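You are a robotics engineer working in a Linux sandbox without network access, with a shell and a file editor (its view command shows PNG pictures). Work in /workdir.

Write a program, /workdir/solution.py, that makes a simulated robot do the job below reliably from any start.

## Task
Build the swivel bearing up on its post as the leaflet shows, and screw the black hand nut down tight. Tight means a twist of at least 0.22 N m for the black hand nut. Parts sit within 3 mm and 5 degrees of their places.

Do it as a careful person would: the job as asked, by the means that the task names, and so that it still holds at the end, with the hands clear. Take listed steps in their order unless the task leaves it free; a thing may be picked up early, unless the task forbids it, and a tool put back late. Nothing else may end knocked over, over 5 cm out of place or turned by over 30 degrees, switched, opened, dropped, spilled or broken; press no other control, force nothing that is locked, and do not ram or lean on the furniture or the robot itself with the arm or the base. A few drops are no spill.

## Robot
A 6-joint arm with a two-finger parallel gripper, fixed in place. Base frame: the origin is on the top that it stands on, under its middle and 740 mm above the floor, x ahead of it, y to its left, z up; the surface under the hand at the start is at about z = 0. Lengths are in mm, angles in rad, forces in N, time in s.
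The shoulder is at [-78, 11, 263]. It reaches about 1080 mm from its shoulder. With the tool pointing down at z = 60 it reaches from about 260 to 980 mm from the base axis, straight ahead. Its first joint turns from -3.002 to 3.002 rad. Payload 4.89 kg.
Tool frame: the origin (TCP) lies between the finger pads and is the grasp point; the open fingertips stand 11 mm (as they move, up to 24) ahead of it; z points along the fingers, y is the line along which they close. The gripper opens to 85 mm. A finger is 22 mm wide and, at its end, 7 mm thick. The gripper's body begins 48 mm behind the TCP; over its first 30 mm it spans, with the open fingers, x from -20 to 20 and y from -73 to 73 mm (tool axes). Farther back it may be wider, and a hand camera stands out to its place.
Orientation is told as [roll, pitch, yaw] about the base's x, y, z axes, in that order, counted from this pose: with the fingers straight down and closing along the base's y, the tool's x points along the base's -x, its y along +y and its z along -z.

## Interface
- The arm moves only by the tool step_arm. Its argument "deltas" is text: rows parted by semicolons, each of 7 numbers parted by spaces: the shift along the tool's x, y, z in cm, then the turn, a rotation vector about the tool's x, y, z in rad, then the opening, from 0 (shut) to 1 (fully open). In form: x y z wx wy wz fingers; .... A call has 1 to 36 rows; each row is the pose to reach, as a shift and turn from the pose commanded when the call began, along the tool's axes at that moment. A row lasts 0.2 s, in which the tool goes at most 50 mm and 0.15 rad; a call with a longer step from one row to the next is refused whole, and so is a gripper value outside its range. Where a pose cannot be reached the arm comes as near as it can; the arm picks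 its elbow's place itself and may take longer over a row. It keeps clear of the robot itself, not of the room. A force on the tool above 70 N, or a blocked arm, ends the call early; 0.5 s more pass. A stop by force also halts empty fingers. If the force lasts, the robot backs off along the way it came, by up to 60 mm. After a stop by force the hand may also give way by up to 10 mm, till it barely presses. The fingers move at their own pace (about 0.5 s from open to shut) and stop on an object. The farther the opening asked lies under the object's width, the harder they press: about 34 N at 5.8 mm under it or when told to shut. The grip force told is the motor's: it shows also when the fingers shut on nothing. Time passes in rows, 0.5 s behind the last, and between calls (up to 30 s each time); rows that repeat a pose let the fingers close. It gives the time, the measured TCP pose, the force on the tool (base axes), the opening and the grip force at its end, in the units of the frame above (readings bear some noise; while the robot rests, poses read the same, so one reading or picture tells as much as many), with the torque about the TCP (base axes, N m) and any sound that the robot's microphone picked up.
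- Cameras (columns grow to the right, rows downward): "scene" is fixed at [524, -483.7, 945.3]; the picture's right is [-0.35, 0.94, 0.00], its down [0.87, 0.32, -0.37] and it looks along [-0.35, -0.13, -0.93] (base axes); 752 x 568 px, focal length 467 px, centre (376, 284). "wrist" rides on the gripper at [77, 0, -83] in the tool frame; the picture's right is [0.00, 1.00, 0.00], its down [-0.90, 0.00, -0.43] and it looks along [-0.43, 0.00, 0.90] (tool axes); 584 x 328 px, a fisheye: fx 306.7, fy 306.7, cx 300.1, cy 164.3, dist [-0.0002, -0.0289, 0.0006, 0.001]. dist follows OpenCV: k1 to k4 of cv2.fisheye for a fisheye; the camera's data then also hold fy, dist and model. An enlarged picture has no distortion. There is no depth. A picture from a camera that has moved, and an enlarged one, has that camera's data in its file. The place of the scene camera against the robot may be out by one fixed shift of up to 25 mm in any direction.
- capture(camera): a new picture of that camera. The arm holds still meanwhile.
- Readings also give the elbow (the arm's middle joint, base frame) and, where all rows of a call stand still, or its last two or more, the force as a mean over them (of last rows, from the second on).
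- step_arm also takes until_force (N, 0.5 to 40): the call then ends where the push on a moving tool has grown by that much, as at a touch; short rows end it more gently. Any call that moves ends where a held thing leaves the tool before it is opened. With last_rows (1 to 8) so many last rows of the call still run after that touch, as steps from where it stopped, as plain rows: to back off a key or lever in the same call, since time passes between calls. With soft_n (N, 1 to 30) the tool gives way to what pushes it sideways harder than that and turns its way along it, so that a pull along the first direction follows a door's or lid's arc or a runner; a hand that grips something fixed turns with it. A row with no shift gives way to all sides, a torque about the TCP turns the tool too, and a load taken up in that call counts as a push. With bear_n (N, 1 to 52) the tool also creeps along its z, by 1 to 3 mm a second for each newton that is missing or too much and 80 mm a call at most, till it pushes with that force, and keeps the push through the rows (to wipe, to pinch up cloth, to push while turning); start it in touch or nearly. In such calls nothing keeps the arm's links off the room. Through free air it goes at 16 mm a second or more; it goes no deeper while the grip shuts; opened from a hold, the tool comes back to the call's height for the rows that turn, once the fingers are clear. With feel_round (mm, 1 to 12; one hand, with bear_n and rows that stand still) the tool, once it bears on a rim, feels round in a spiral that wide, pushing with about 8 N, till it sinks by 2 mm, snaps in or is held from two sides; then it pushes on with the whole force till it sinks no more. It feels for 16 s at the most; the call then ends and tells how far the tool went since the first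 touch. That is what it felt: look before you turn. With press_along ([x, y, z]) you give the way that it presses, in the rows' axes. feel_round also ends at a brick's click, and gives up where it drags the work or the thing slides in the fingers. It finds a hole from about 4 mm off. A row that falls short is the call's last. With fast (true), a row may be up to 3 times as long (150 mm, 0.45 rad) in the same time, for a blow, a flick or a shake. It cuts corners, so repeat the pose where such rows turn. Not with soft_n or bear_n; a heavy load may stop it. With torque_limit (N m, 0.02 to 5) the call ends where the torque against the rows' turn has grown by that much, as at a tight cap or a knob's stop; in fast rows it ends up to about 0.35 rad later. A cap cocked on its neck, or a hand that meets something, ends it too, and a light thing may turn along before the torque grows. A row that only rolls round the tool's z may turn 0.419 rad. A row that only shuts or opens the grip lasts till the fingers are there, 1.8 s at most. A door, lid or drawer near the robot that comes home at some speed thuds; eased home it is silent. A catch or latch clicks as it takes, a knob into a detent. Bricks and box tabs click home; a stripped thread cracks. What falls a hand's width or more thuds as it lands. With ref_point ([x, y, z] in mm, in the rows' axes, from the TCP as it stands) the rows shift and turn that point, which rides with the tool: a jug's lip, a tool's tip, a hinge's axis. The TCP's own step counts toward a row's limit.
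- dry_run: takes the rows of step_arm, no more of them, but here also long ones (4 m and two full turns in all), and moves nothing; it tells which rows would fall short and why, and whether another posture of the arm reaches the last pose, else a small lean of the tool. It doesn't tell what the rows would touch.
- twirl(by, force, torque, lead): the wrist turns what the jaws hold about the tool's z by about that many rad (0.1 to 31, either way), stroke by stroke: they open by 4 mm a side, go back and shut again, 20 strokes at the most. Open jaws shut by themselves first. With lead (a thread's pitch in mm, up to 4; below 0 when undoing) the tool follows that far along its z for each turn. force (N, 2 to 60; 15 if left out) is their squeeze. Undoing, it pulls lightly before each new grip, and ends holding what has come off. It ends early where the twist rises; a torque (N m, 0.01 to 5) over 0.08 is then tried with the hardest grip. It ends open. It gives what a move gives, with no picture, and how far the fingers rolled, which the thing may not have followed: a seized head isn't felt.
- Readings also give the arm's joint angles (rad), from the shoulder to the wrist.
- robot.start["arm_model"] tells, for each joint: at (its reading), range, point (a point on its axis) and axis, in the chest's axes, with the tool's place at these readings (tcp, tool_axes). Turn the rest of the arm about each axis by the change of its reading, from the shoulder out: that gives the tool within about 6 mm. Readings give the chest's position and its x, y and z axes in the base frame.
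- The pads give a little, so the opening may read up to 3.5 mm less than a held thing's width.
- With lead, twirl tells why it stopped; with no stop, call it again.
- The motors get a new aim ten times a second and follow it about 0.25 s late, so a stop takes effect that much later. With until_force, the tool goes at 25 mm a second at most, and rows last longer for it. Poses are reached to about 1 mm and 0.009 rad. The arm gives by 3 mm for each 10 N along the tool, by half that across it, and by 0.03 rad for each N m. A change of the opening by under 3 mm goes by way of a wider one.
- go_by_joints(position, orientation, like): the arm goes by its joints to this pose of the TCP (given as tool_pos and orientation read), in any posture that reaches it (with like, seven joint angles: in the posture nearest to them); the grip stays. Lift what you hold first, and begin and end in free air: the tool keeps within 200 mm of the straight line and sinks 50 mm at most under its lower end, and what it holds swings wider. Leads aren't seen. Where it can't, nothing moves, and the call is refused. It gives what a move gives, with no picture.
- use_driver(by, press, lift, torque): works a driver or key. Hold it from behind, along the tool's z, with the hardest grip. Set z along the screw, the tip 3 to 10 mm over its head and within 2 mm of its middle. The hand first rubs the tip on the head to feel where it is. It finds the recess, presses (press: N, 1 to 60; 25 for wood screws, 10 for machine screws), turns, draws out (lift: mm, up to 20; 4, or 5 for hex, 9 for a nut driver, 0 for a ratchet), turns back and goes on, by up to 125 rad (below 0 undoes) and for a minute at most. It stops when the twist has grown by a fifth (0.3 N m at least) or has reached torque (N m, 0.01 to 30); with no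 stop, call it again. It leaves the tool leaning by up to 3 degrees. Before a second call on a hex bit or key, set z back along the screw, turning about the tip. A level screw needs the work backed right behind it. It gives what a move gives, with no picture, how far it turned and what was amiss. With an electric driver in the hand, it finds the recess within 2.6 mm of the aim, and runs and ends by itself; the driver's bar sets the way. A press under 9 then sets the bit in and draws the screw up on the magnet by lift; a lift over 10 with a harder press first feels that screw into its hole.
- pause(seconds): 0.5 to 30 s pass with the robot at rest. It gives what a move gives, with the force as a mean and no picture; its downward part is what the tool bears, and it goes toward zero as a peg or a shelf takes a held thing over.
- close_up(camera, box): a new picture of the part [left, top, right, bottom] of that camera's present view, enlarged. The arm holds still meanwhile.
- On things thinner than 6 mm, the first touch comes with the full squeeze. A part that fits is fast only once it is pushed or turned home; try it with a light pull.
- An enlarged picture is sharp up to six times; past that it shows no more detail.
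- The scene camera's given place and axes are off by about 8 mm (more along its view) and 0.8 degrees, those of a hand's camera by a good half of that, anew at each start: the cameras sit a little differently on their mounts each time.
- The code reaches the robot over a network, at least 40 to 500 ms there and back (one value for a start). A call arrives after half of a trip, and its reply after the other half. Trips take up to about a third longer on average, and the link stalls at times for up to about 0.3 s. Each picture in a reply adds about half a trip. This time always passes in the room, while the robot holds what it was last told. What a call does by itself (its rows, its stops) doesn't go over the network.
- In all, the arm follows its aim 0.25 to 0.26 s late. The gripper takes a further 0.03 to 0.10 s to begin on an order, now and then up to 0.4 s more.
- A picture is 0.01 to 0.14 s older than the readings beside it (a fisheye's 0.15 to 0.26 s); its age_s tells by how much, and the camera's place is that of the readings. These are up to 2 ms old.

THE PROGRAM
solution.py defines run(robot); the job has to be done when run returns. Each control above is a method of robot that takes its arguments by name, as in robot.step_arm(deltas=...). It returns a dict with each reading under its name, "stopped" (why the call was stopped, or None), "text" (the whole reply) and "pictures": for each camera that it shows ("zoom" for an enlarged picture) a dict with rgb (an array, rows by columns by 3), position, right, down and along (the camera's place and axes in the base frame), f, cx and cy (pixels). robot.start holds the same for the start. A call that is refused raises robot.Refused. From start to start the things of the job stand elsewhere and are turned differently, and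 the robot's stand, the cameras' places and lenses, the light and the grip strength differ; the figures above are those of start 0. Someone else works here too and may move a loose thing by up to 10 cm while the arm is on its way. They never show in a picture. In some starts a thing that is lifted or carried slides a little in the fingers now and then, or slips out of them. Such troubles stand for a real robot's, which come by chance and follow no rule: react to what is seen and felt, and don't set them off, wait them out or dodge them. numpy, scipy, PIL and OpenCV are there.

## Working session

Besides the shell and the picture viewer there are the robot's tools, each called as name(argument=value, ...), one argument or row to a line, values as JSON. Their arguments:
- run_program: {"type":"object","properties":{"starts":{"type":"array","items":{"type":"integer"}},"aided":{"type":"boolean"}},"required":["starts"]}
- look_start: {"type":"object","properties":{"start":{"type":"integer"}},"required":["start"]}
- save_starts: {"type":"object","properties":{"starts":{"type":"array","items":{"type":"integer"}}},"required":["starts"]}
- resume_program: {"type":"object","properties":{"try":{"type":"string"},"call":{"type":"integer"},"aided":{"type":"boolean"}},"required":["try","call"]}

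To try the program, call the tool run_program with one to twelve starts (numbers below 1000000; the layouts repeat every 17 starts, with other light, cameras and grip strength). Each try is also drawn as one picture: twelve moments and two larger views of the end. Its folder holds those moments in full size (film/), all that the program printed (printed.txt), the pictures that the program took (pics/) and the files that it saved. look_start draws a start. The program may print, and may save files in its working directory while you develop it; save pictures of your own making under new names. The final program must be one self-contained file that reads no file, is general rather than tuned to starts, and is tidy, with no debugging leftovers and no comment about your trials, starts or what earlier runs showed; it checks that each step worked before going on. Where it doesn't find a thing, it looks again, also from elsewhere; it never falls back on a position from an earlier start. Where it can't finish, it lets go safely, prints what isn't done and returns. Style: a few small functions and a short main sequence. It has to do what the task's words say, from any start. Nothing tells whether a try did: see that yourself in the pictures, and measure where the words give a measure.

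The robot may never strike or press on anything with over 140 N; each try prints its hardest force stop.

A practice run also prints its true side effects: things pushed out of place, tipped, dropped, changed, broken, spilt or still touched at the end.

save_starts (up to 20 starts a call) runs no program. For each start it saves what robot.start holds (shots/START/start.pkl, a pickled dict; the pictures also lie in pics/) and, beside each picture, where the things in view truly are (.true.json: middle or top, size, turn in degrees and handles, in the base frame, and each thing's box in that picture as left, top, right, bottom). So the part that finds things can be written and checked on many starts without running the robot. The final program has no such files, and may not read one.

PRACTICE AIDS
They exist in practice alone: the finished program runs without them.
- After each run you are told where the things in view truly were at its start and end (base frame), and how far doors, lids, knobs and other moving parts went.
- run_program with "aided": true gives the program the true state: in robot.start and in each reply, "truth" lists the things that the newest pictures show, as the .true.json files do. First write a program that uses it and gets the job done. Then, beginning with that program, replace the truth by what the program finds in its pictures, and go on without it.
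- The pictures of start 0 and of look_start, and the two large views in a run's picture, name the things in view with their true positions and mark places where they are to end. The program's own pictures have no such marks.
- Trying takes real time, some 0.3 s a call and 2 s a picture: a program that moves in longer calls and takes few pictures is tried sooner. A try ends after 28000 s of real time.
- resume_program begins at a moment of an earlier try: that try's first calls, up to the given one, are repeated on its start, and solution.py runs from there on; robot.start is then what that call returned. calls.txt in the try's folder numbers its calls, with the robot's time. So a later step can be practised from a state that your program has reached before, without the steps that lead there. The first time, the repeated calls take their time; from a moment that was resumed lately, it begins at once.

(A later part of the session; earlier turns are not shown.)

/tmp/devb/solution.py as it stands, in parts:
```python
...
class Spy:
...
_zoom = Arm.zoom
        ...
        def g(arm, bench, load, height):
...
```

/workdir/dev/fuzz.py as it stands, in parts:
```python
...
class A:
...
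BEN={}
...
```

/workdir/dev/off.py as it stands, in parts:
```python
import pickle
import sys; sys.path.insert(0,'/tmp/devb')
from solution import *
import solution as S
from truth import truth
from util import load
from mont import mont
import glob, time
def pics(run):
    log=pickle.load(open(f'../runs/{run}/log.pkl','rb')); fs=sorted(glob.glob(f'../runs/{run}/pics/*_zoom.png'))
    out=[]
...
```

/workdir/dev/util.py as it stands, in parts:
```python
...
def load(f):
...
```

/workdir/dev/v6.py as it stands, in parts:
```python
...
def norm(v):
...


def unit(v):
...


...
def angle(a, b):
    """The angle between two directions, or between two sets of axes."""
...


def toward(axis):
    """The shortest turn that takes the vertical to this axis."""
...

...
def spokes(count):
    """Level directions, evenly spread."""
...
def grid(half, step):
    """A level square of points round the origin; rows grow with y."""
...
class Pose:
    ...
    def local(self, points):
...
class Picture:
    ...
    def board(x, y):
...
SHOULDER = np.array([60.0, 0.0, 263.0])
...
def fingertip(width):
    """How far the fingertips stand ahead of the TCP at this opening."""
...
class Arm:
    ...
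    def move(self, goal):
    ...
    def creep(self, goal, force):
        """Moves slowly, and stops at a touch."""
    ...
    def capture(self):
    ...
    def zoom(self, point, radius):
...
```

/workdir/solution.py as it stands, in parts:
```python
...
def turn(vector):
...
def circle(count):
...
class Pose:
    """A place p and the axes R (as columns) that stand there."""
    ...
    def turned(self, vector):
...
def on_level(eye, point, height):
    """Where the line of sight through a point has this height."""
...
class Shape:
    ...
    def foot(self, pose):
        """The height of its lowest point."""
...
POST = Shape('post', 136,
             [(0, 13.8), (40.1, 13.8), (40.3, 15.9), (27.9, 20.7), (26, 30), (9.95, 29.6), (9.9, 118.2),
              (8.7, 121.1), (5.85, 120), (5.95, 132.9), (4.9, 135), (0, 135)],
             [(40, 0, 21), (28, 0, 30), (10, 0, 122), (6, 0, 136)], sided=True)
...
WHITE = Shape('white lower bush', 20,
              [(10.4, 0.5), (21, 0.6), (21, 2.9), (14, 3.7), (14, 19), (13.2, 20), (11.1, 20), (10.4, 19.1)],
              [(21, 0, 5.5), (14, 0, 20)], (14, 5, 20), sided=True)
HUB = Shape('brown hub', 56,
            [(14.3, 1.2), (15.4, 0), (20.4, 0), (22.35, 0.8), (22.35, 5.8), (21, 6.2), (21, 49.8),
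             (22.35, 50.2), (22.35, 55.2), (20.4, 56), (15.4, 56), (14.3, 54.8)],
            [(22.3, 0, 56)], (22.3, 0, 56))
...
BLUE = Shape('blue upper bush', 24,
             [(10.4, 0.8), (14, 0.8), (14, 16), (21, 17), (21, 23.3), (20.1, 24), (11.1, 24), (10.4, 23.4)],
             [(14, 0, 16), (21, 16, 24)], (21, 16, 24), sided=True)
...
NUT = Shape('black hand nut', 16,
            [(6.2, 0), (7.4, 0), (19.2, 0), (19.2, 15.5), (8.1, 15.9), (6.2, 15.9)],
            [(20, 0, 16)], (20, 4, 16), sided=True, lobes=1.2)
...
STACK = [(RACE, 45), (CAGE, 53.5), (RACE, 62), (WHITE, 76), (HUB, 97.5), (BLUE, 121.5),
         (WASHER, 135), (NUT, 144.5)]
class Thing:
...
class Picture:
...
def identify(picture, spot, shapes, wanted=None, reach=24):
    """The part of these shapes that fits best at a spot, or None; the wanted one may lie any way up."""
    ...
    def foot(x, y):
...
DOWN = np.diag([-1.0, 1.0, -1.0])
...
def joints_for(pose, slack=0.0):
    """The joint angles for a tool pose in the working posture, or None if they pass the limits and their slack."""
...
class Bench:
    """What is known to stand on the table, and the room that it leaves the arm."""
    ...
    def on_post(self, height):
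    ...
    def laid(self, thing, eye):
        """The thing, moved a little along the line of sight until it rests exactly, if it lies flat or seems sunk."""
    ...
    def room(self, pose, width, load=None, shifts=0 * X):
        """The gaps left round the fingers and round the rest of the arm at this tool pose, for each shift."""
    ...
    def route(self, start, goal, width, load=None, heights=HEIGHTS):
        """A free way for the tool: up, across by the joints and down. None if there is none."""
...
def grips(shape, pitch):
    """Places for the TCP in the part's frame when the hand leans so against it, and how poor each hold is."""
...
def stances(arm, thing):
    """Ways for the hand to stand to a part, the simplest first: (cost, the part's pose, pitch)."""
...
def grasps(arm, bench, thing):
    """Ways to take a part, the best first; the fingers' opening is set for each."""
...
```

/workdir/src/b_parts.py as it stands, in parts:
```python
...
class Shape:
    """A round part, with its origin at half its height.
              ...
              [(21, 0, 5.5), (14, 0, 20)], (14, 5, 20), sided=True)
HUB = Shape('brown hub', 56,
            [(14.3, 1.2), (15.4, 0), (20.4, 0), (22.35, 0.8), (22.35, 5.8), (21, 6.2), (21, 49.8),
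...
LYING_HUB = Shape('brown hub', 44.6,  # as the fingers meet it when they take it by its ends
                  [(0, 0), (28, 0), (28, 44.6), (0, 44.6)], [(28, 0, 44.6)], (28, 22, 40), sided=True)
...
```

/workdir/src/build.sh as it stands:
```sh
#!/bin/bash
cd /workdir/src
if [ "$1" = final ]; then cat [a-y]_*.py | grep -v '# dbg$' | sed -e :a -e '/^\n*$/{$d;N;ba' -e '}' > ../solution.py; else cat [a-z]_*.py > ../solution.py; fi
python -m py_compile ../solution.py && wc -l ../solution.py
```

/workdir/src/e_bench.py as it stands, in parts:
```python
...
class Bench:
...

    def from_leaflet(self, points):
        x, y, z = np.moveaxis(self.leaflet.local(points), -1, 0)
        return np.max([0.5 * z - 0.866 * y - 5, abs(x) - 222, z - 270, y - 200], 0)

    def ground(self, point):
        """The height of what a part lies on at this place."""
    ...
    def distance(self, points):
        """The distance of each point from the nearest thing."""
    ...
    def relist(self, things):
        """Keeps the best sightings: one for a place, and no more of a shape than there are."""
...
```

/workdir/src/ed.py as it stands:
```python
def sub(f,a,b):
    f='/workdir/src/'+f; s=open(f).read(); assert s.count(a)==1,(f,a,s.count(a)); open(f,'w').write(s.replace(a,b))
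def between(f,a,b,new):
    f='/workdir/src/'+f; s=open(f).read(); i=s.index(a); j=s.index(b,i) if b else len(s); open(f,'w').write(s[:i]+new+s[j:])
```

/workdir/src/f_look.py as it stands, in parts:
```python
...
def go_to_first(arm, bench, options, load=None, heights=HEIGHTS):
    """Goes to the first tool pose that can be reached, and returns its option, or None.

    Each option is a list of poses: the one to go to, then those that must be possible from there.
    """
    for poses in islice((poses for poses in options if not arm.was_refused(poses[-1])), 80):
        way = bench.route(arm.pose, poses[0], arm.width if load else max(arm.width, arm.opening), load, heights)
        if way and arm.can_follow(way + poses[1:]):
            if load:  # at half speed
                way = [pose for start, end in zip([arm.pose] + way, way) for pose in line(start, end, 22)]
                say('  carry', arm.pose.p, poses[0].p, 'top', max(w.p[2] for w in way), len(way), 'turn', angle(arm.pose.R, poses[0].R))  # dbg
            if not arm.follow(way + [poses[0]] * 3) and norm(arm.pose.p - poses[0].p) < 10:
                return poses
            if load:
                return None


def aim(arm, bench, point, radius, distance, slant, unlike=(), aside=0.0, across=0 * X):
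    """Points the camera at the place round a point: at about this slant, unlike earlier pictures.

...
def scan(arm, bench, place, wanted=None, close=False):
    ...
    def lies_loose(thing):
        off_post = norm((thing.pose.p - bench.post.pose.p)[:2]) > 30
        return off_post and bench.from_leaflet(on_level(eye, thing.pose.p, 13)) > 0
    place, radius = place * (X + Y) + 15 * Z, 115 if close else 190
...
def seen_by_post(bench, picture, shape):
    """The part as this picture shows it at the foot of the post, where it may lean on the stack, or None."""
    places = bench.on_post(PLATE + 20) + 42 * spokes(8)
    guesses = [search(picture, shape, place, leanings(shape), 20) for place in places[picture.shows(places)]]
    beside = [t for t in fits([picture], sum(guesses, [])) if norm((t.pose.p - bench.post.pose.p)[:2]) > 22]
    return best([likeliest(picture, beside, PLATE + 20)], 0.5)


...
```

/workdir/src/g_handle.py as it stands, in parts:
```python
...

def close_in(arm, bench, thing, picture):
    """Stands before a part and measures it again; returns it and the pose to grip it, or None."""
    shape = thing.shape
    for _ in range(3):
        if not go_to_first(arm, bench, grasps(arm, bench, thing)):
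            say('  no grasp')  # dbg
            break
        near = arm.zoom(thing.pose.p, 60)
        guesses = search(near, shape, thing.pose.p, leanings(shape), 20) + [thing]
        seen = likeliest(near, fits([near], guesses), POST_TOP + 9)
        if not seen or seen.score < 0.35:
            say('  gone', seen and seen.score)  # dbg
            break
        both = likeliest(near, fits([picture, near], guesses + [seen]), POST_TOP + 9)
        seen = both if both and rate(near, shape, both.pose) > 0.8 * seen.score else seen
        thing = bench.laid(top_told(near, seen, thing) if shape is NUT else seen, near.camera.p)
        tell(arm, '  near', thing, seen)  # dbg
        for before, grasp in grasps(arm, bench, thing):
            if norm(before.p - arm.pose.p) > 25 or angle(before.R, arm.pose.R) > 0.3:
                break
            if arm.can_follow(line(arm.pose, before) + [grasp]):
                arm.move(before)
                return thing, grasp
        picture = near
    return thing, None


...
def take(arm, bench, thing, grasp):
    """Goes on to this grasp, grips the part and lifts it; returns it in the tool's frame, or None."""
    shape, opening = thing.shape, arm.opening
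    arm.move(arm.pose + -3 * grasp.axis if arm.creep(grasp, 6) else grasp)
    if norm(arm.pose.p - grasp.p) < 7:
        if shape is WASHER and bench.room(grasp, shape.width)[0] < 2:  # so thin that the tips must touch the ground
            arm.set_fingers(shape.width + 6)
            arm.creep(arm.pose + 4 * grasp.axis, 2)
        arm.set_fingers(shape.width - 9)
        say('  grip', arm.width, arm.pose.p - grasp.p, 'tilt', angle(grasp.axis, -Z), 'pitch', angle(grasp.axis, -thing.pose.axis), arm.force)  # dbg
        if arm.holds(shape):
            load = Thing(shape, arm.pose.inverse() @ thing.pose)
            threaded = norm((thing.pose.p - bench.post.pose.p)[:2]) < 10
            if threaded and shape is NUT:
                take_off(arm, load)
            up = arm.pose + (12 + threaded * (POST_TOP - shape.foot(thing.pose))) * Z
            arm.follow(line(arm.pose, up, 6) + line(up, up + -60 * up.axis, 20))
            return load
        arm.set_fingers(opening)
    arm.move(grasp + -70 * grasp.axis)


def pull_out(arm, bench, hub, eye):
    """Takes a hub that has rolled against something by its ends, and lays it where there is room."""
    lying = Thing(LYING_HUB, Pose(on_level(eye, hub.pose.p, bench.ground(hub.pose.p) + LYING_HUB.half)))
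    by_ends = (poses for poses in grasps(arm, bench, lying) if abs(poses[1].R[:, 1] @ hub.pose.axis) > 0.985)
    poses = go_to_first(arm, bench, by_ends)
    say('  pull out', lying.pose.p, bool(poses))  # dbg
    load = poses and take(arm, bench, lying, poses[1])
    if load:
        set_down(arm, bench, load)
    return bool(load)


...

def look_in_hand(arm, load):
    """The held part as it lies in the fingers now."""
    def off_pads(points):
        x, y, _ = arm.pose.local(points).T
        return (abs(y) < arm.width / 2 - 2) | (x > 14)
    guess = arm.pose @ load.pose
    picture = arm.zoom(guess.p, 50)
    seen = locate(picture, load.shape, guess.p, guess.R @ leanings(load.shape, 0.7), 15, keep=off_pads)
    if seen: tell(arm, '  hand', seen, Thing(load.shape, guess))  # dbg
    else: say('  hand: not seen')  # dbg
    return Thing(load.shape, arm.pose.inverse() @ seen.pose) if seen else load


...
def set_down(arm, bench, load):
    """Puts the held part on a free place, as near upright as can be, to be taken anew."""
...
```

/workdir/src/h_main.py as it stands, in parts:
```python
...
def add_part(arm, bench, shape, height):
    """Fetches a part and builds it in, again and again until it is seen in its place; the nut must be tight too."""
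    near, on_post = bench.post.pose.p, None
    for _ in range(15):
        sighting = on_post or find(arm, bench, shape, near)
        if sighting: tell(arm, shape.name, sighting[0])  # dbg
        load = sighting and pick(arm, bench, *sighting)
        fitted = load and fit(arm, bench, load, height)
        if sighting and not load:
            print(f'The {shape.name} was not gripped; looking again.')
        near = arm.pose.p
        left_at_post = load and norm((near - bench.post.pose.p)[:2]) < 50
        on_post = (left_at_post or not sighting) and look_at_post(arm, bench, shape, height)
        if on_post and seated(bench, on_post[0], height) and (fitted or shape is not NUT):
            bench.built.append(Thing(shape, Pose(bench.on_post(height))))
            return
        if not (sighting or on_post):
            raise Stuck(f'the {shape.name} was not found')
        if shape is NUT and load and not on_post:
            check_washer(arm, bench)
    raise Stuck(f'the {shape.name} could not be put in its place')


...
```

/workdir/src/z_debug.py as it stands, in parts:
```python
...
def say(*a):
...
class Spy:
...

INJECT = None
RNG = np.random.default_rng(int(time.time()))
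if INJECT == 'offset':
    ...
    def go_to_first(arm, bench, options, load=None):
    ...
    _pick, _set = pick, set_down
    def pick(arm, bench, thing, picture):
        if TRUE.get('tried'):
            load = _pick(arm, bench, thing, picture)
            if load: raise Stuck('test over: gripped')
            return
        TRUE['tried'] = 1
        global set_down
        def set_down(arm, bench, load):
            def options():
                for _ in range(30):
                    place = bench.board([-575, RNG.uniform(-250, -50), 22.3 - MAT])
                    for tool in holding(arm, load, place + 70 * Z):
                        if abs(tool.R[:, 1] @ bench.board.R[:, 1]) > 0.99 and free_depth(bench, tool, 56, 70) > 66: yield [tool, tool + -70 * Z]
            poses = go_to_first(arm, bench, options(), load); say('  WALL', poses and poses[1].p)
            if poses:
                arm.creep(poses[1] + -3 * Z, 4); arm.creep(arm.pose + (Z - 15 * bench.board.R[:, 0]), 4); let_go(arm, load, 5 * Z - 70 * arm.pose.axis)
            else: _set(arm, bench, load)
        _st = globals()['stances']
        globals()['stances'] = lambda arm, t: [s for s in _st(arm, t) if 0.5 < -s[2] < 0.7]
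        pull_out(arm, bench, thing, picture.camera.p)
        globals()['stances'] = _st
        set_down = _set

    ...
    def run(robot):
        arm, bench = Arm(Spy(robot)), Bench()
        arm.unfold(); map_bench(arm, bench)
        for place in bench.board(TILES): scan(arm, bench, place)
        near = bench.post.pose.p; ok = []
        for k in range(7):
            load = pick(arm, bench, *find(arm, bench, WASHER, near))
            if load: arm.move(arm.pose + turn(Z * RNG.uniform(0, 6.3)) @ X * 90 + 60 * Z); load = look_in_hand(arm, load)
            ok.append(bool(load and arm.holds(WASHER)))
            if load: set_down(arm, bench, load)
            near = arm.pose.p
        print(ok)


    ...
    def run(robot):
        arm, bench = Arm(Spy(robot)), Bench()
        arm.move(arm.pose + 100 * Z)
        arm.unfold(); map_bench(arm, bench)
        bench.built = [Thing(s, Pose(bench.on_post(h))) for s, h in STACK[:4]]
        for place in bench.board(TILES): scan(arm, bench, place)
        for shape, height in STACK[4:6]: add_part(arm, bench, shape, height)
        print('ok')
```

```bash
cd /workdir/dev; ls /tmp/devb; cat > ../src/devb.sh <<'E'
#!/bin/bash
mkdir -p /tmp/devb; cd /workdir/src; cat [a-z]_*.py > /tmp/devb/solution.py; python -m py_compile /tmp/devb/solution.py
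E
chmod +x ../src/devb.sh; ../src/devb.sh
cat > t3021.py <<'E'
from fuzz import *
fs=sorted(glob.glob('../runs/066_start3021/pics/*_zoom.png'))[-16:]
b=pickle.load(open(BEN[3021%17],'rb'))
B=Bench(); B.board=Pose(*b['board']); B.leaflet=Pose(*b['leaflet']); B.post=Thing(POST,Pose(b['post']))
B.built=[Thing(s,Pose(B.on_post(h))) for s,h in STACK[:3]]
B.loose=[Thing(HUB,Pose([349,-362,39])),Thing(BLUE,Pose([254,-365,23])),Thing(NUT,Pose([333,-276,19]))]
P=np.array([152,-309,17.]); arm=A()
home=Pose([250,-300,250],DOWN); 
for yaw in circle(12):
    if joints_for(home.turned(Z*yaw)) is not None: home=home.turned(Z*yaw); break
arm.joints=joints_for(home)
if __name__=='__main__':
  for f in fs[:4]:
    p=Picture(load(f)); t=identify(p,on_level(p.camera.p,P,15),[WHITE],WHITE); t=B.laid(t,p.camera.p)
    G=list(grasps(arm,B,t))
    print(t.score,t.pose.p.round(1),t.pose.axis.round(2),'foot',WHITE.foot(t.pose),len(stances(arm,t)),len(G),sum(bool(B.route(home,g[0],arm.opening)) for g in G[:20]))
  rows=[]
  for c,part,pitch in stances(arm,t):
    places,costs=grips(WHITE,pitch)
    if not len(places): continue
    tool=part@Pose(R=turn(Y*pitch)@DOWN); sh=places@part.R.T
    r=np.minimum(B.room(tool,28,shifts=sh),B.room(tool,36,shifts=sh)); k=r.min(0).argmax()
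    rows.append((r[:,k].round(1),round(pitch,2),tool.axis.round(2),tool.R[:,1].round(2),len(places)))
  for r in sorted(rows,key=lambda r:-r[0].min())[:15]: print(*r)
  print([(round(p,2),len(grips(WHITE,p)[0])) for p in circle(32)-np.pi])
E
python t3021.py
```

```text
solution.py
0.6063693155466523 [ 157.5 -319.2   25.7] [ 0.15  0.9  -0.41] foot 8.379764840687475 192 0 0
0.440682763296252 [ 164.1 -307.3   25.5] [ 0.15  0.9  -0.42] foot 8.310317721865555 193 0 0
0.5630220935757526 [ 144.4 -315.7   26.2] [ 0.15  0.9  -0.41] foot 8.854918569032783 194 0 0
0.3786128127451316 [ 148.  -297.2   27. ] [ 0.15  0.92 -0.36] foot 8.998251982874134 162 0 0
[ 0.  13.7] -1.77 [-0.19 -0.13 -0.97] [-0.96  0.22  0.15] 1
[ 0.  12.7] 1.77 [-0.19 -0.13 -0.97] [ 0.96 -0.22 -0.15] 1
[-2.2 22.6] -1.77 [-0.42 -0.07 -0.9 ] [-0.87  0.3   0.39] 1
[-2.2 22.6] 1.77 [-0.42 -0.07 -0.9 ] [ 0.87 -0.3  -0.39] 1
[-2.3 18.9] -1.57 [-0.46 -0.25 -0.85] [-0.87  0.3   0.39] 5
[-2.3 18.9] 1.57 [-0.46 -0.25 -0.85] [ 0.87 -0.3  -0.39] 5
[-2.8  2.9] 1.37 [-0.49 -0.43 -0.76] [ 0.87 -0.3  -0.39] 4
[-2.8  2.9] -1.37 [-0.49 -0.43 -0.76] [-0.87  0.3   0.39] 4
[-4.3  3.3] 1.37 [-0.69 -0.34 -0.64] [ 0.72 -0.35 -0.59] 4
[-4.3  3.3] -1.37 [-0.69 -0.34 -0.64] [-0.72  0.35  0.59] 4
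[-4.6  6.7] -1.57 [-0.67 -0.17 -0.72] [-0.72  0.35  0.59] 5
[-4.6  6.7] 1.57 [-0.67 -0.17 -0.72] [ 0.72 -0.35 -0.59] 5
[-5.9 -0.9] 1.18 [-0.68 -0.51 -0.53] [ 0.72 -0.35 -0.59] 3
[-5.9 -0.8] -1.18 [-0.68 -0.51 -0.53] [-0.72  0.35  0.59] 3
[-3.2 -6.2] -1.57 [-0.22 -0.32 -0.92] [-0.96  0.22  0.15] 5
[(np.float64(-3.14), 5), (np.float64(-2.95), 0), (np.float64(-2.75), 0), (np.float64(-2.55), 0), (np.float64(-2.36), 0), (np.float64(-2.16), 0), (np.float64(-1.96), 0), (np.float64(-1.77), 1), (np.float64(-1.57), 5), (np.float64(-1.37), 4), (np.float64(-1.18), 3), (np.float64(-0.98), 3), (np.float64(-0.79), 3), (np.float64(-0.59), 4), (np.float64(-0.39), 7), (np.float64(-0.2), 10), (np.float64(0.0), 15), (np.float64(0.2), 10), (np.float64(0.39), 7), (np.float64(0.59), 4), (np.float64(0.79), 3), (np.float64(0.98), 3), (np.float64(1.18), 3), (np.float64(1.37), 4), (np.float64(1.57), 5), (np.float64(1.77), 1), (np.float64(1.96), 0), (np.float64(2.16), 0), (np.float64(2.36), 0), (np.float64(2.55), 0), (np.float64(2.75), 0), (np.float64(2.95), 0)]
```

```bash
cd /workdir/src; python - <<'E'
from ed import *
sub('g_handle.py','''def pick(arm, bench, thing, picture):
''','''def pushes(arm, bench, thing, length=45):
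    """Ways to push a part with the fingertips, toward the most room first: the poses over, behind and past it."""
    shape, middle = thing.shape, thing.pose.p * (X + Y)
    floor = bench.ground(middle)

    def crowding(way):
        around = middle + length * way + (floor + 10) * Z + grid(50, 5)
        return np.mean(bench.distance(around) < 8) - 0.03 * way @ unit(bench.board.p - middle)
    for way in sorted(spokes(16), key=crowding)[:9]:
        for height, spin in product(np.arange(floor + 2.5, thing.pose.p[2] + shape.half / 2, 3), circle(4)):
            behind = Pose(middle - (shape.size + 18) * way + (height + fingertip(arm.opening)) * Z,
                          turn(Z * (np.arctan2(way[1], way[0]) + spin)) @ DOWN)
            sweep = np.linspace(0 * way, (length + 10) * way, 12)
            if bench.room(behind, arm.opening, shifts=sweep).min() > 2:
                yield [behind + 60 * Z, behind, behind + sweep[-1]]


def push_clear(arm, bench, thing):
    """Gently pushes a part out of a place that leaves the fingers no room; returns it as it should lie then."""
    arm.opening = 6.0
    poses = go_to_first(arm, bench, pushes(arm, bench, thing))
    say('  push', *([poses[1].p, poses[2].p] if poses else [None]))  # dbg
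    if poses:
        if not arm.creep(poses[1], 4):
            arm.creep(poses[2], 4)
        pushed = (arm.pose.p - poses[1].p) * (X + Y)
        arm.move(arm.pose + -0.15 * pushed)
        arm.move(arm.pose + 70 * Z)
        return Thing(thing.shape, thing.pose + 0.8 * pushed)
    return thing


def pick(arm, bench, thing, picture):
''')
sub('g_handle.py','''        return None
    bench.relist(bench.loose + [Thing(thing.shape, thing.pose, 0.25)])
''','''        return None
    elif bench.off_post(thing.pose.p) > 30 and not any(grasps(arm, bench, thing)):
        thing = push_clear(arm, bench, thing)
    bench.relist(bench.loose + [Thing(thing.shape, thing.pose, 0.25)])
''')
sub('e_bench.py','''    def from_leaflet(self''','''    def off_post(self, point):
        return norm((point - self.post.pose.p)[:2])

    def from_leaflet(self''')
sub('g_handle.py','norm((thing.pose.p - bench.post.pose.p)[:2]) < 10','bench.off_post(thing.pose.p) < 10')
sub('f_look.py','''        off_post = norm((thing.pose.p - bench.post.pose.p)[:2]) > 30
        return off_post and bench''','''        return bench.off_post(thing.pose.p) > 30 and bench''')
sub('f_look.py','norm((t.pose.p - bench.post.pose.p)[:2]) > 22','bench.off_post(t.pose.p) > 22')
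sub('h_main.py','norm((near - bench.post.pose.p)[:2]) < 50','bench.off_post(near) < 50')
sub('z_debug.py','''        arm, bench = Arm(Spy(robot)), Bench()
        arm.move(arm.pose + 100 * Z)
''','''        spy = Spy(robot); spy.start = dict(robot.pause(seconds=0.5))
        spy.start['pictures'] = {c: robot.capture(camera=c)['pictures'][c] for c in ('scene', 'wrist')}
        arm, bench = Arm(spy), Bench()
        arm.move(arm.pose + 100 * Z)
''')
sub('z_debug.py','for s, h in STACK[:4]]','for s, h in STACK[:DONE]]')
sub('z_debug.py','in STACK[4:6]: add','in STACK[DONE:DONE + 1]: add')
sub('z_debug.py','INJECT = None','INJECT = None\nDONE = 3')
E
./devb.sh; cd ../dev; cat > t3021b.py <<'E'
from t3021 import *
t=Thing(WHITE,Pose(P,toward(unit(np.array([0.15,0.9,-0.41])))))
print(len(list(grasps(arm,B,t)))); arm.opening=6.
t0=time.time()
for g in islice(pushes(arm,B,t),6):
    t2=Thing(WHITE,t.pose+0.8*(g[2].p-g[1].p))
    print(g[1].p.round(),g[2].p.round(),g[1].R[:,0].round(1),bool(B.route(home,g[0],6.)),len(list(islice(grasps(A(),B,t2),5))),time.time()-t0)
E
python t3021b.py
```

```text
0
[ 190. -325.   39.] [ 139. -304.   39.] [ 0.9 -0.4  0. ] True 5 0.627068281173706
[ 190. -325.   39.] [ 139. -304.   39.] [0.4 0.9 0. ] True 5 1.1492412090301514
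[ 190. -325.   39.] [ 139. -304.   39.] [-0.9  0.4  0. ] True 5 1.6658315658569336
[ 190. -325.   39.] [ 139. -304.   39.] [-0.4 -0.9  0. ] True 5 2.1386914253234863
[ 190. -325.   42.] [ 139. -304.   42.] [ 0.9 -0.4  0. ] True 5 2.6247808933258057
[ 190. -325.   42.] [ 139. -304.   42.] [0.4 0.9 0. ] True 5 3.1016063690185547
```

```bash
cd /workdir/src; sed -i "s/^INJECT = None/INJECT = 'resume'/" z_debug.py; ./build.sh; sed -i "s/^INJECT = 'resume'/INJECT = None/" z_debug.py
cd ../dev; cat > fuzz2.py <<'E'
from fuzz import *
LY={WHITE:(np.radians(114),17),BLUE:(np.radians(68),18),HUB:(np.pi/2,22.3),NUT:(np.pi/2,20)}
def case(seed):
    rng=np.random.default_rng(seed); lay=rng.choice(list(BEN))
    b=pickle.load(open(BEN[lay],'rb'))
    B=Bench(); B.board=Pose(*b['board']); B.leaflet=Pose(*b['leaflet']); B.post=Thing(POST,Pose(b['post']))
    k=rng.choice([0,1,2,3,3,3,4,4,4,5,5,6,7]); shape=STACK[k][0]; B.built=[Thing(s,Pose(B.on_post(h))) for s,h in STACK[:k]]
    def place(s):
        while 1:
            p=B.board([rng.uniform(-350,330),rng.uniform(-200,130),0]); p[2]=B.ground(p)+s.half
            if B.ground(p)<12 and B.distance((p*(X+Y)+(B.ground(p)+60)*Z)[None])[0]>s.size+1 and all(norm(p-o.pose.p)>65 for o in B.loose): return Thing(s,Pose(p))
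    for s,_ in STACK[k+1:]: B.loose.append(place(s))
    for _ in range(200):
        t=place(shape)
        if shape in LY and rng.random()<0.75:
            a,h=LY[shape]; t.pose=Pose(t.pose.p+(h-shape.half)*Z,turn(Z*rng.uniform(0,6.3))@turn(Y*a))
        g0=B.ground(t.pose.p)
        pts=np.vstack([r*spokes(24)+z*Z for r,z in shape.outline]+[shape.width/2*spokes(24)]); way=turn(Z*rng.uniform(0,6.3))@X
        def gap(d):
            q=(t.pose+d*way)(pts); q=q[q[:,2]>g0+2.5]; L=B.loose; B.loose=[]
            m=min([B.distance(q).min()]+[o.distance(q).min() for o in L]); B.loose=L; return m
        if gap(0)<1: continue
        d=next((d for d in range(0,90,1) if gap(d)<0.6),None)
        if d and B.ground(t.pose.p+d*way)==g0: t.pose+=d*way; break
    else: return 'skip',
    arm=A()
    if norm((t.pose.p-SHOULDER)[:2])<200: return 'skip',
    home=Pose(B.on_post(330),turn(Z*rng.uniform(0,6.3))@DOWN)
    if joints_for(home) is None: return 'skip',
    arm.joints=joints_for(home); p0=t.pose.p; t0=time.time()
    for n in range(4):
        g=next((g for g in islice(grasps(arm,B,t),80) if B.route(home,g[0],arm.opening)),None)
        if g: break
        if any(grasps(arm,B,t)): n='noroute'; break
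        arm.opening=6.; q=next((g for g in islice(pushes(arm,B,t),80) if B.route(home,g[0],40.)),None)
        if not q: n='nopush'; break
        t.pose+=0.8*(q[2].p-q[1].p)
    return str(n),seed,lay,shape.name,p0.round(),t.pose.axis.round(1),B.board.local(p0).round(),'leaf',round(B.from_leaflet(p0)),'nb',round(min([999]+[norm(o.pose.p-p0) for o in B.loose])),'%.0fs'%(time.time()-t0)
if __name__=='__main__':
    for s in range(int(sys.argv[1]),int(sys.argv[2])): print(*case(s),flush=True)
E
(timeout 400 python fuzz2.py 0 400 > fuzz2.log 2>&1 &)
```

```text
1562 ../solution.py
```

resume_program(
  try="066_start3021",
  call=182,
  aided=true,
)

```text
start 3021: the program ran to its end; ended at 1226 s after 261 calls; force stops 0; side effects: none; picture: runs/067_start3021/film.png
truly, at the start (base frame, mm): steel bearing race middle [782.0, -242.0, 11.0], turned -95.0 degrees; brass ball cage middle [453.0, -307.0, 16.0], turned -8.0 degrees; steel bearing race middle [641.0, -121.0, 15.0], turned 148.0 degrees; white lower bush middle [162.0, -330.0, 18.0], turned -15.0 degrees; brown swivel hub middle [349.0, -362.0, 39.0], turned -162.0 degrees; blue upper bush middle [254.0, -365.0, 23.0], turned 52.0 degrees; wide top washer middle [690.0, -295.0, 22.0], turned 0.0 degrees; black hand nut middle [333.0, -276.0, 19.0], turned -4.0 degrees; swivel post middle [470.0, -210.0, 79.0], turned -180.0 degrees; swivel job board middle [470.0, -245.0, 13.0], turned -180.0 degrees; swivel leaflet middle [556.0, -515.0, 133.0], turned 177.0 degrees
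truly, at the end (base frame, mm): steel bearing race middle [470.0, -210.0, 62.0], turned -108.0 degrees; brass ball cage middle [470.0, -210.0, 54.0], turned 3.0 degrees; steel bearing race middle [470.0, -210.0, 45.0], turned 130.0 degrees; white lower bush middle [470.0, -210.0, 76.0], turned -4.0 degrees; brown swivel hub middle [349.0, -362.0, 39.0], turned -162.0 degrees; blue upper bush middle [254.0, -365.0, 23.0], turned 52.0 degrees; wide top washer middle [690.0, -295.0, 22.0], turned 0.0 degrees; black hand nut middle [333.0, -276.0, 19.0], turned -4.0 degrees; swivel post middle [470.0, -210.0, 79.0], turned -180.0 degrees; swivel job board middle [470.0, -245.0, 13.0], turned -180.0 degrees; swivel leaflet middle [556.0, -515.0, 133.0], turned 177.0 degrees
The white lower bush was not gripped; looking again.
The white lower bush was not gripped; looking again.
The white lower bush was not gripped; looking again.
The white lower bush was not gripped; looking again.
The white lower bush was not gripped; looking again.
The white lower bush was not gripped; looking again.
Setting the white lower bush down for a better grip.
The white lower bush was not gripped; looking again.
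The white lower bush was not gripped; looking again.
Setting the white lower bush down for a better grip.
ok
```

```bash
cd /workdir; cp dev/v6.py solution.py; cut -c1-220 runs/067_start3021/notes.txt; cut -d' ' -f1 dev/fuzz2.log | sort | uniq -c; grep -v '^0\|^skip' dev/fuzz2.log | head -60
```

```text
2   dry [407.9 -96.3 191.2]  21, 22 (row 20: the arm would meet the robot
3 post 0.31
5 POST 0.29 [473.8 -209.5 79.0] [5.3 5.9 11.6] [0.71 -0.86 0.23]
14   not there white lower bush [346.2 -349.7 4.6] 0.11
18 white lower bush 0.55 [149.4 -308.5 18.8] lean 115 err [-2.6 0.5 1.8] true lean 114
18   no grasp
18   push [187.3 -324.2 38.7] [136.5 -303.2 38.7]
19   not there white lower bush [108.2 -291.8 18.8] 0.10
21 white lower bush 0.53 [107.1 -273.8 19.0] lean 115 err [-0.9 1.2 2.0] true lean 114
21   no grasp
21   dry [107.1 -259.8 26.7] (row 21: the arm would meet the robot's body;
21   dry [107.1 -259.8 29.7] (row 19: the arm would meet the robot's body;
21   dry [107.1 -259.8 38.7] (row 21: the arm would meet the robot's body;
21   dry [107.1 -259.8 41.7] (row 19: the arm would meet the robot's body;
21   dry [101.7 -260.8 26.7] (row 20: the arm would meet the robot's body;
21   dry [101.7 -260.8 29.7] (row 16: the arm would meet the robot's body;
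21   dry [101.7 -260.8 38.7] (row 20: the arm would meet the robot's body;
21   dry [101.7 -260.8 41.7] (row 16: the arm would meet the robot's body;
21   push None
22 white lower bush 0.35 [111.1 -272.1 17.1] lean 120 err [3.1 2.9 0.1] true lean 114
22   no grasp
22   push None
23 white lower bush 0.44 [108.2 -279.4 18.8] lean 114 err [0.2 -4.4 1.8] true lean 114
24   gone 0.30
25   not there white lower bush [108.2 -279.4 18.8] 0.10
27 white lower bush 0.55 [105.8 -274.9 19.1] lean 115 err [-2.2 0.1 2.1] true lean 114
27   no grasp
27   push None
27   dry [80.2 -232.5 213.5] (row 18: the arm would meet the robot's body;
28 white lower bush 0.38 [110.8 -272.2 17.1] lean 120 err [2.8 2.8 0.1] true lean 114
28   no grasp
28   push None
29 white lower bush 0.44 [108.4 -279.3 18.8] lean 114 err [0.4 -4.3 1.8] true lean 114
30   near 0.45 [111.8 -278.0 19.3] lean 113 err [3.8 -3.0 2.3] true lean 114 vs 0.45 [0.00 0.00 0.00] 0.0
30   dry [135.4 -272.7 27.6] (row 35: the arm would meet the robot's body;
31   near 0.44 [111.8 -278.1 19.3] lean 113 err [3.8 -3.1 2.3] true lean 114 vs 0.44 [0.00 0.00 0.00] 0.0
31   grip 28.20 [-0.14 -0.03 0.09] tilt 0.27 pitch 1.77 [-0.20 -0.40 -0.70]
31   carry [139.3 -282.6 101.9] [477.3 -48.4 85.6] top 130.00 31 turn 1.08
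31   set down [477.3 -48.4 36.6]
31   stop stopped in row 13: the force on the tool changed by as much as was ask [476.4 -48.4 39.0] [0.20 0.10 -0.20] 27.50
32 white lower bush 0.62 [491.1 -54.8 18.0] lean 114 err [4.1 -3.8 1.0] true lean 114
33   gone 0.29
34   not there white lower bush [491.1 -54.8 18.0] 0.10
43   not there white lower bush [375.8 -375.8 21.3] 0.11
49   not there white lower bush [-133.7 -258.5 42.9] 0.10
53 white lower bush 0.61 [490.5 -54.1 19.8] lean 115 err [3.5 -3.1 2.8] true lean 114
54   gone 0.28
55   not there white lower bush [490.5 -54.1 19.8] 0.20
58 white lower bush 0.62 [485.4 -52.4 18.5] lean 115 err [-1.6 -1.4 1.5] true lean 114
59   near 0.46 [485.3 -51.0 17.0] lean 115 err [-1.7 0.0 0.0] true lean 114 vs 0.46 [0.07 -0.30 -0.59] 0.0
59   grip 27.60 [0.28 0.48 0.42] tilt 0.84 pitch 1.18 [0.20 -0.80 0.20]
59   carry [469.3 15.8 78.5] [466.0 -65.7 113.1] top 113.13 28 turn 3.14
59   carry [465.9 -64.8 114.0] [473.5 -189.9 195.1] top 220.00 17 turn 0.26
60   hand 0.43 [477.8 -205.6 177.1] lean 13 err [4.8 5.4 3.1] true lean 4 vs 1.00 [-4.2 -5.4 -1.2] 13.3
60   carry [473.4 -191.5 194.2] [510.6 -72.4 89.6] top 300.00 35 turn 1.58
60   set down [510.6 -72.4 40.6]
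60   stop stopped in row 14: the force on the tool changed by as much as was ask [510.7 -72.5 40.7] [-0.80 0.10 0.20] 27.50
61 white lower bush 0.57 [517.9 -64.4 18.5] lean 115 err [3.9 -3.4 1.5] true lean 114
62   near 0.41 [514.9 -64.3 21.2] lean 117 err [0.9 -3.3 4.2] true lean 114 vs 0.41 [0.00 0.00 0.00] 0.0
62   grip 27.20 [0.19 0.14 -0.54] tilt 0.87 pitch 1.18 [0.10 0.10 0.20]
62   carry [463.9 -110.9 78.6] [475.0 -99.9 111.9] top 130.00 27 turn 2.05
62   carry [474.7 -99.0 111.3] [484.9 -198.5 193.9] top 220.00 15 turn 0.01
63   hand 0.34 [474.1 -215.4 179.2] lean 10 err [5.1 -1.4 2.2] true lean 4 vs 1.00 [-0.2 4.8 -1.7] 9.8
63   slid [0.7 -0.8 61.7] [0.62 -0.72 -0.04]
64   on post 0.72 [1.1 -1.9 0.8] 0.46
    167 0
      8 1
      3 nopush
     18 skip
nopush 9 11 washer [  99. -271.    2.] [0. 0. 1.] [319. 127.  -9.] leaf 143 nb 492 35s
1 12 14 white lower bush [ 785. -393.   17.] [-0.7 -0.5 -0.4] [-315.  100.    6.] leaf 110 nb 44 1s
1 20 4 white lower bush [ 780. -139.   17.] [-0.9  0.2 -0.4] [-311.  -58.    6.] leaf 201 nb 110 2s
1 30 3 white lower bush [ 457. -301.   28.] [-0.  -0.9 -0.4] [14. 55. 17.] leaf 111 nb 40 2s
nopush 49 0 white lower bush [  33. -536.   28.] [ 0.5 -0.8 -0.4] [69. 61. 17.] leaf 110 nb 46 2s
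1 71 6 white lower bush [ 688. -373.   17.] [-0.4  0.8 -0.4] [-316.   79.    6.] leaf 115 nb 107 2s
nopush 83 16 white lower bush [ 645. -220.   28.] [-0.1  0.9 -0.4] [-175.  -74.   17.] leaf 239 nb 37 3s
1 90 15 white lower bush [ 677. -228.   28.] [ 0.8 -0.5 -0.4] [-206.   34.   17.] leaf 140 nb 60 1s
1 91 16 white lower bush [ 786. -255.   17.] [-0.7 -0.6 -0.4] [-316.  -38.    6.] leaf 214 nb 200 2s
1 157 0 white lower bush [ 332. -667.   28.] [ 0.9 -0.  -0.4] [-236.  -58.   17.] leaf 233 nb 38 2s
1 168 10 white lower bush [ 103. -348.   17.] [ 0.4 -0.8 -0.4] [316. 105.   6.] leaf 76 nb 158 2s
```

```bash
cd /workdir; python - <<'E'
from PIL import Image, ImageDraw
import glob
fs=sorted(glob.glob('runs/067_start3021/pics/*zoom.png'))
print(len(fs)); n=len(fs)
fs=fs[11:]
W=Image.new('RGB',(9*170,(len(fs)+8)//9*170))
for i,f in enumerate(fs):
    im=Image.open(f).convert('RGB'); im.thumbnail((170,170)); ImageDraw.Draw(im).text((3,3),str(i+12),fill='red'); W.paste(im,(i%9*170,i//9*170))
W.save('dev/s3021.png')
E
```

```text
65
```

View /workdir/dev/s3021.png

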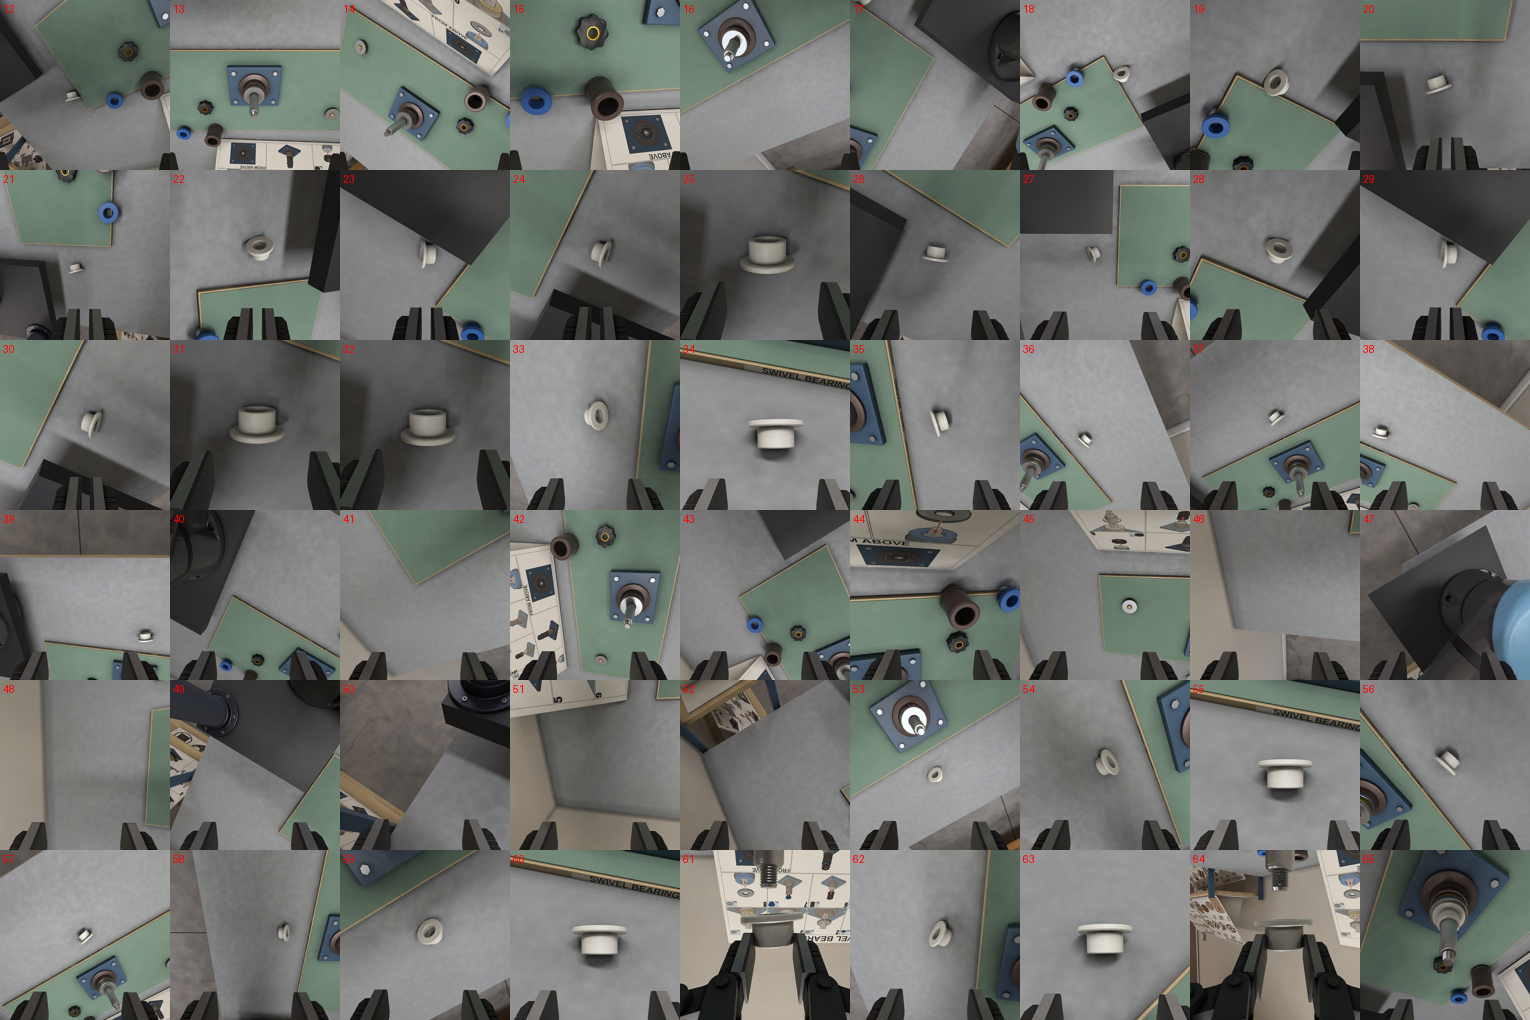

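```bash
cd /workdir/src; python - <<'E'
from ed import *
sub('b_parts.py','''HUB = Shape('brown hub', 56,''','''FLANGE = Shape('white lower bush', 20,  # as the fingers meet it when they take it by its flange
               WHITE.outline + [0, WHITE.half], [(21, 0, 5.5), (14, 0, 20)], (21, 0, 4), sided=True)
HUB = Shape('brown hub', 56,''')
s=open('g_handle.py').read()
a=s.index('def pull_out'); b=s.index('def look_in_hand')
s=s[:a]+'''def pull_out(arm, bench, thing, eye):
    """Takes a hemmed-in hub by its ends, or the white bush by its flange, and lays it where there is room."""
    if thing.shape is WHITE:
        other = Thing(FLANGE, thing.pose)
        options = grasps(arm, bench, other)
    else:
        other = Thing(LYING_HUB, Pose(on_level(eye, thing.pose.p, bench.ground(thing.pose.p) + LYING_HUB.half)))
        options = (poses for poses in grasps(arm, bench, other) if abs(poses[1].R[:, 1] @ thing.pose.axis) > 0.985)
    poses = go_to_first(arm, bench, options)
    say('  pull out', other.pose.p, bool(poses))  # dbg
    load = poses and take(arm, bench, other, poses[1])
    if load:
        set_down(arm, bench, load)
        bench.loose = [Thing(thing.shape, t.pose, t.score) if t.shape is other.shape else t for t in bench.loose]
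    return bool(load)


def pushes(arm, bench, thing, length=30):
    """Ways to push a part with the fingertips, toward the most room first: the poses over, behind and past it."""
    shape, middle = thing.shape, thing.pose.p * (X + Y)
    floor = bench.ground(middle)

    def crowding(way):
        place = middle + length * way + floor * Z
        taken = [np.mean(bench.distance(place + z * Z + grid(half, 5)) < 8) for z, half in ((10, 50), (85, 130))]
        return taken[0] + 2 * taken[1] - 0.03 * way @ unit(bench.board.p - middle)
    for way in sorted(spokes(16), key=crowding)[:11]:
        sweep = np.linspace(0 * way, (length + 10) * way, 12)
        for height, spin in product(np.arange(floor + 2.5, thing.pose.p[2] + shape.half / 2, 3), circle(4)):
            behind = Pose(middle - (shape.size + 18) * way + (height + fingertip(arm.opening)) * Z,
                          turn(Z * (np.arctan2(way[1], way[0]) + spin)) @ DOWN)
            if bench.room(behind, arm.opening, shifts=sweep).min() > 2:
                yield [behind + 60 * Z, behind, behind + sweep[-1]]


def push_clear(arm, bench, thing):
    """Gently pushes a hemmed-in part a little way; returns by how much."""
    arm.opening, pushed = 6.0, 0 * X
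    poses = go_to_first(arm, bench, pushes(arm, bench, thing))
    say('  push', *([poses[1].p, poses[2].p] if poses else [None]))  # dbg
    if poses:
        if not arm.creep(poses[1], 4):
            arm.creep(poses[2], 4)
            pushed = 0.8 * (arm.pose.p - poses[1].p)
            arm.move(arm.pose + -0.2 * pushed)
        arm.move(arm.pose + 70 * Z)
    return pushed


def pick(arm, bench, thing, picture):
    """Measures, grips and lifts a part; returns it in the tool's frame, or None, as when it had to be freed first."""
    thing, grasp = close_in(arm, bench, thing, picture)
    load = grasp and take(arm, bench, thing, grasp)
    if load:
        return load
    hemmed_in = not grasp and bench.off_post(thing.pose.p) > 30 and not any(grasps(arm, bench, thing))
    lying_hub = not grasp and thing.shape is HUB and abs(thing.pose.axis[2]) < 0.17
    if (lying_hub or hemmed_in and thing.shape is WHITE) and pull_out(arm, bench, thing, picture.camera.p):
        return None
    pushed = push_clear(arm, bench, thing) if hemmed_in else 0 * X
    bench.relist(bench.loose + [Thing(thing.shape, thing.pose + pushed, 0.25)])


'''+s[b:]
open('g_handle.py','w').write(s)
sub('g_handle.py','''        if not seen or seen.score < 0.35:
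''','''        if not seen or seen.score < 0.35 and not edge_on_alike(near, seen, thing):
''')
sub('g_handle.py','''def close_in(''','''def edge_on_alike(picture, seen, earlier):
    """Whether a part is seen edge on, which makes for a weak fit, and lies as an earlier picture showed it."""
    edge_on = abs(unit(picture.camera.p - seen.pose.p) @ seen.pose.axis) < 0.35
    return edge_on and norm(seen.pose.p - earlier.pose.p) < 12 and angle(seen.pose.axis, earlier.pose.axis) < 0.2


def close_in(''')
E
./devb.sh; cd ../dev
python - <<'E'
import re
s=open('fuzz2.py').read()
s=s.replace("        arm.opening=6.;","        if shape is WHITE and next((g for g in islice(grasps(arm,B,Thing(FLANGE,t.pose)),80) if B.route(home,g[0],arm.opening)),None): n='flange%d'%n; break\n        arm.opening=6.;")
s=s.replace("range(int(sys.argv[1]),int(sys.argv[2]))","eval(sys.argv[1])")
open('fuzz2.py','w').write(s)
E
cat >> t3021b.py <<'E'
f=Thing(FLANGE,t.pose)
for g in islice(grasps(arm,B,f),5):
    print('flange',g[1].p.round(),'tilt %.2f pitch %.2f'%(angle(g[1].axis,-Z),angle(g[1].axis,-f.pose.axis)),arm.opening,B.room(g[1],arm.opening).round(1),'band',g[1].local(f.pose(FLANGE.band.mean(0))).round(1),'tip',fingertip(42),bool(B.route(home,g[0],60.)))
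E
(timeout 100 python fuzz2.py "[12,20,30,49,71,83,90,91,157,168]" > fuzz3.log 2>&1 &) ; timeout 60 python t3021b.py; sleep 12; cat fuzz3.log
```

```text
0
[ 190. -293.   39.] [ 153. -309.   39.] [0.9 0.4 0. ] True 0 0.6099984645843506
[ 190. -293.   39.] [ 153. -309.   39.] [-0.4  0.9  0. ] True 0 1.154367446899414
[ 190. -293.   39.] [ 153. -309.   39.] [-0.9 -0.4  0. ] True 0 1.540778636932373
[ 190. -293.   39.] [ 153. -309.   39.] [ 0.4 -0.9  0. ] True 0 1.9637279510498047
[ 190. -293.   42.] [ 153. -309.   42.] [0.9 0.4 0. ] True 0 2.349330425262451
[ 190. -293.   42.] [ 153. -309.   42.] [-0.4  0.9  0. ] True 0 2.7051234245300293
flange [ 155. -312.   40.] tilt 0.28 pitch 1.77 60 [ 3.4 27.5] band [-0. -0. 21.] tip 21.990639157283468 True
flange [ 155. -312.   40.] tilt 0.28 pitch 1.77 60 [ 3.4 27.5] band [-0. -0. 21.] tip 21.990639157283468 True
flange [ 154. -316.   41.] tilt 0.15 pitch 1.96 60 [ 5.6 33.5] band [-0. -0. 21.] tip 21.990639157283468 True
flange [ 154. -316.   41.] tilt 0.15 pitch 1.96 60 [ 5.6 33.5] band [-0. -0. 21.] tip 21.990639157283468 True
flange [ 155. -312.   40.] tilt 0.28 pitch 1.77 60 [ 3.4 13.2] band [ 0.  0. 21.] tip 21.990639157283468 True
flange0 12 14 white lower bush [ 785. -393.   17.] [-0.7 -0.5 -0.4] [-315.  100.    6.] leaf 110 nb 44 2s
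flange0 20 4 white lower bush [ 780. -139.   17.] [-0.9  0.2 -0.4] [-311.  -58.    6.] leaf 201 nb 110 1s
flange0 30 3 white lower bush [ 457. -301.   28.] [-0.  -0.9 -0.4] [14. 55. 17.] leaf 111 nb 40 4s
nopush 49 0 white lower bush [  33. -536.   28.] [ 0.5 -0.8 -0.4] [69. 61. 17.] leaf 110 nb 46 8s
```

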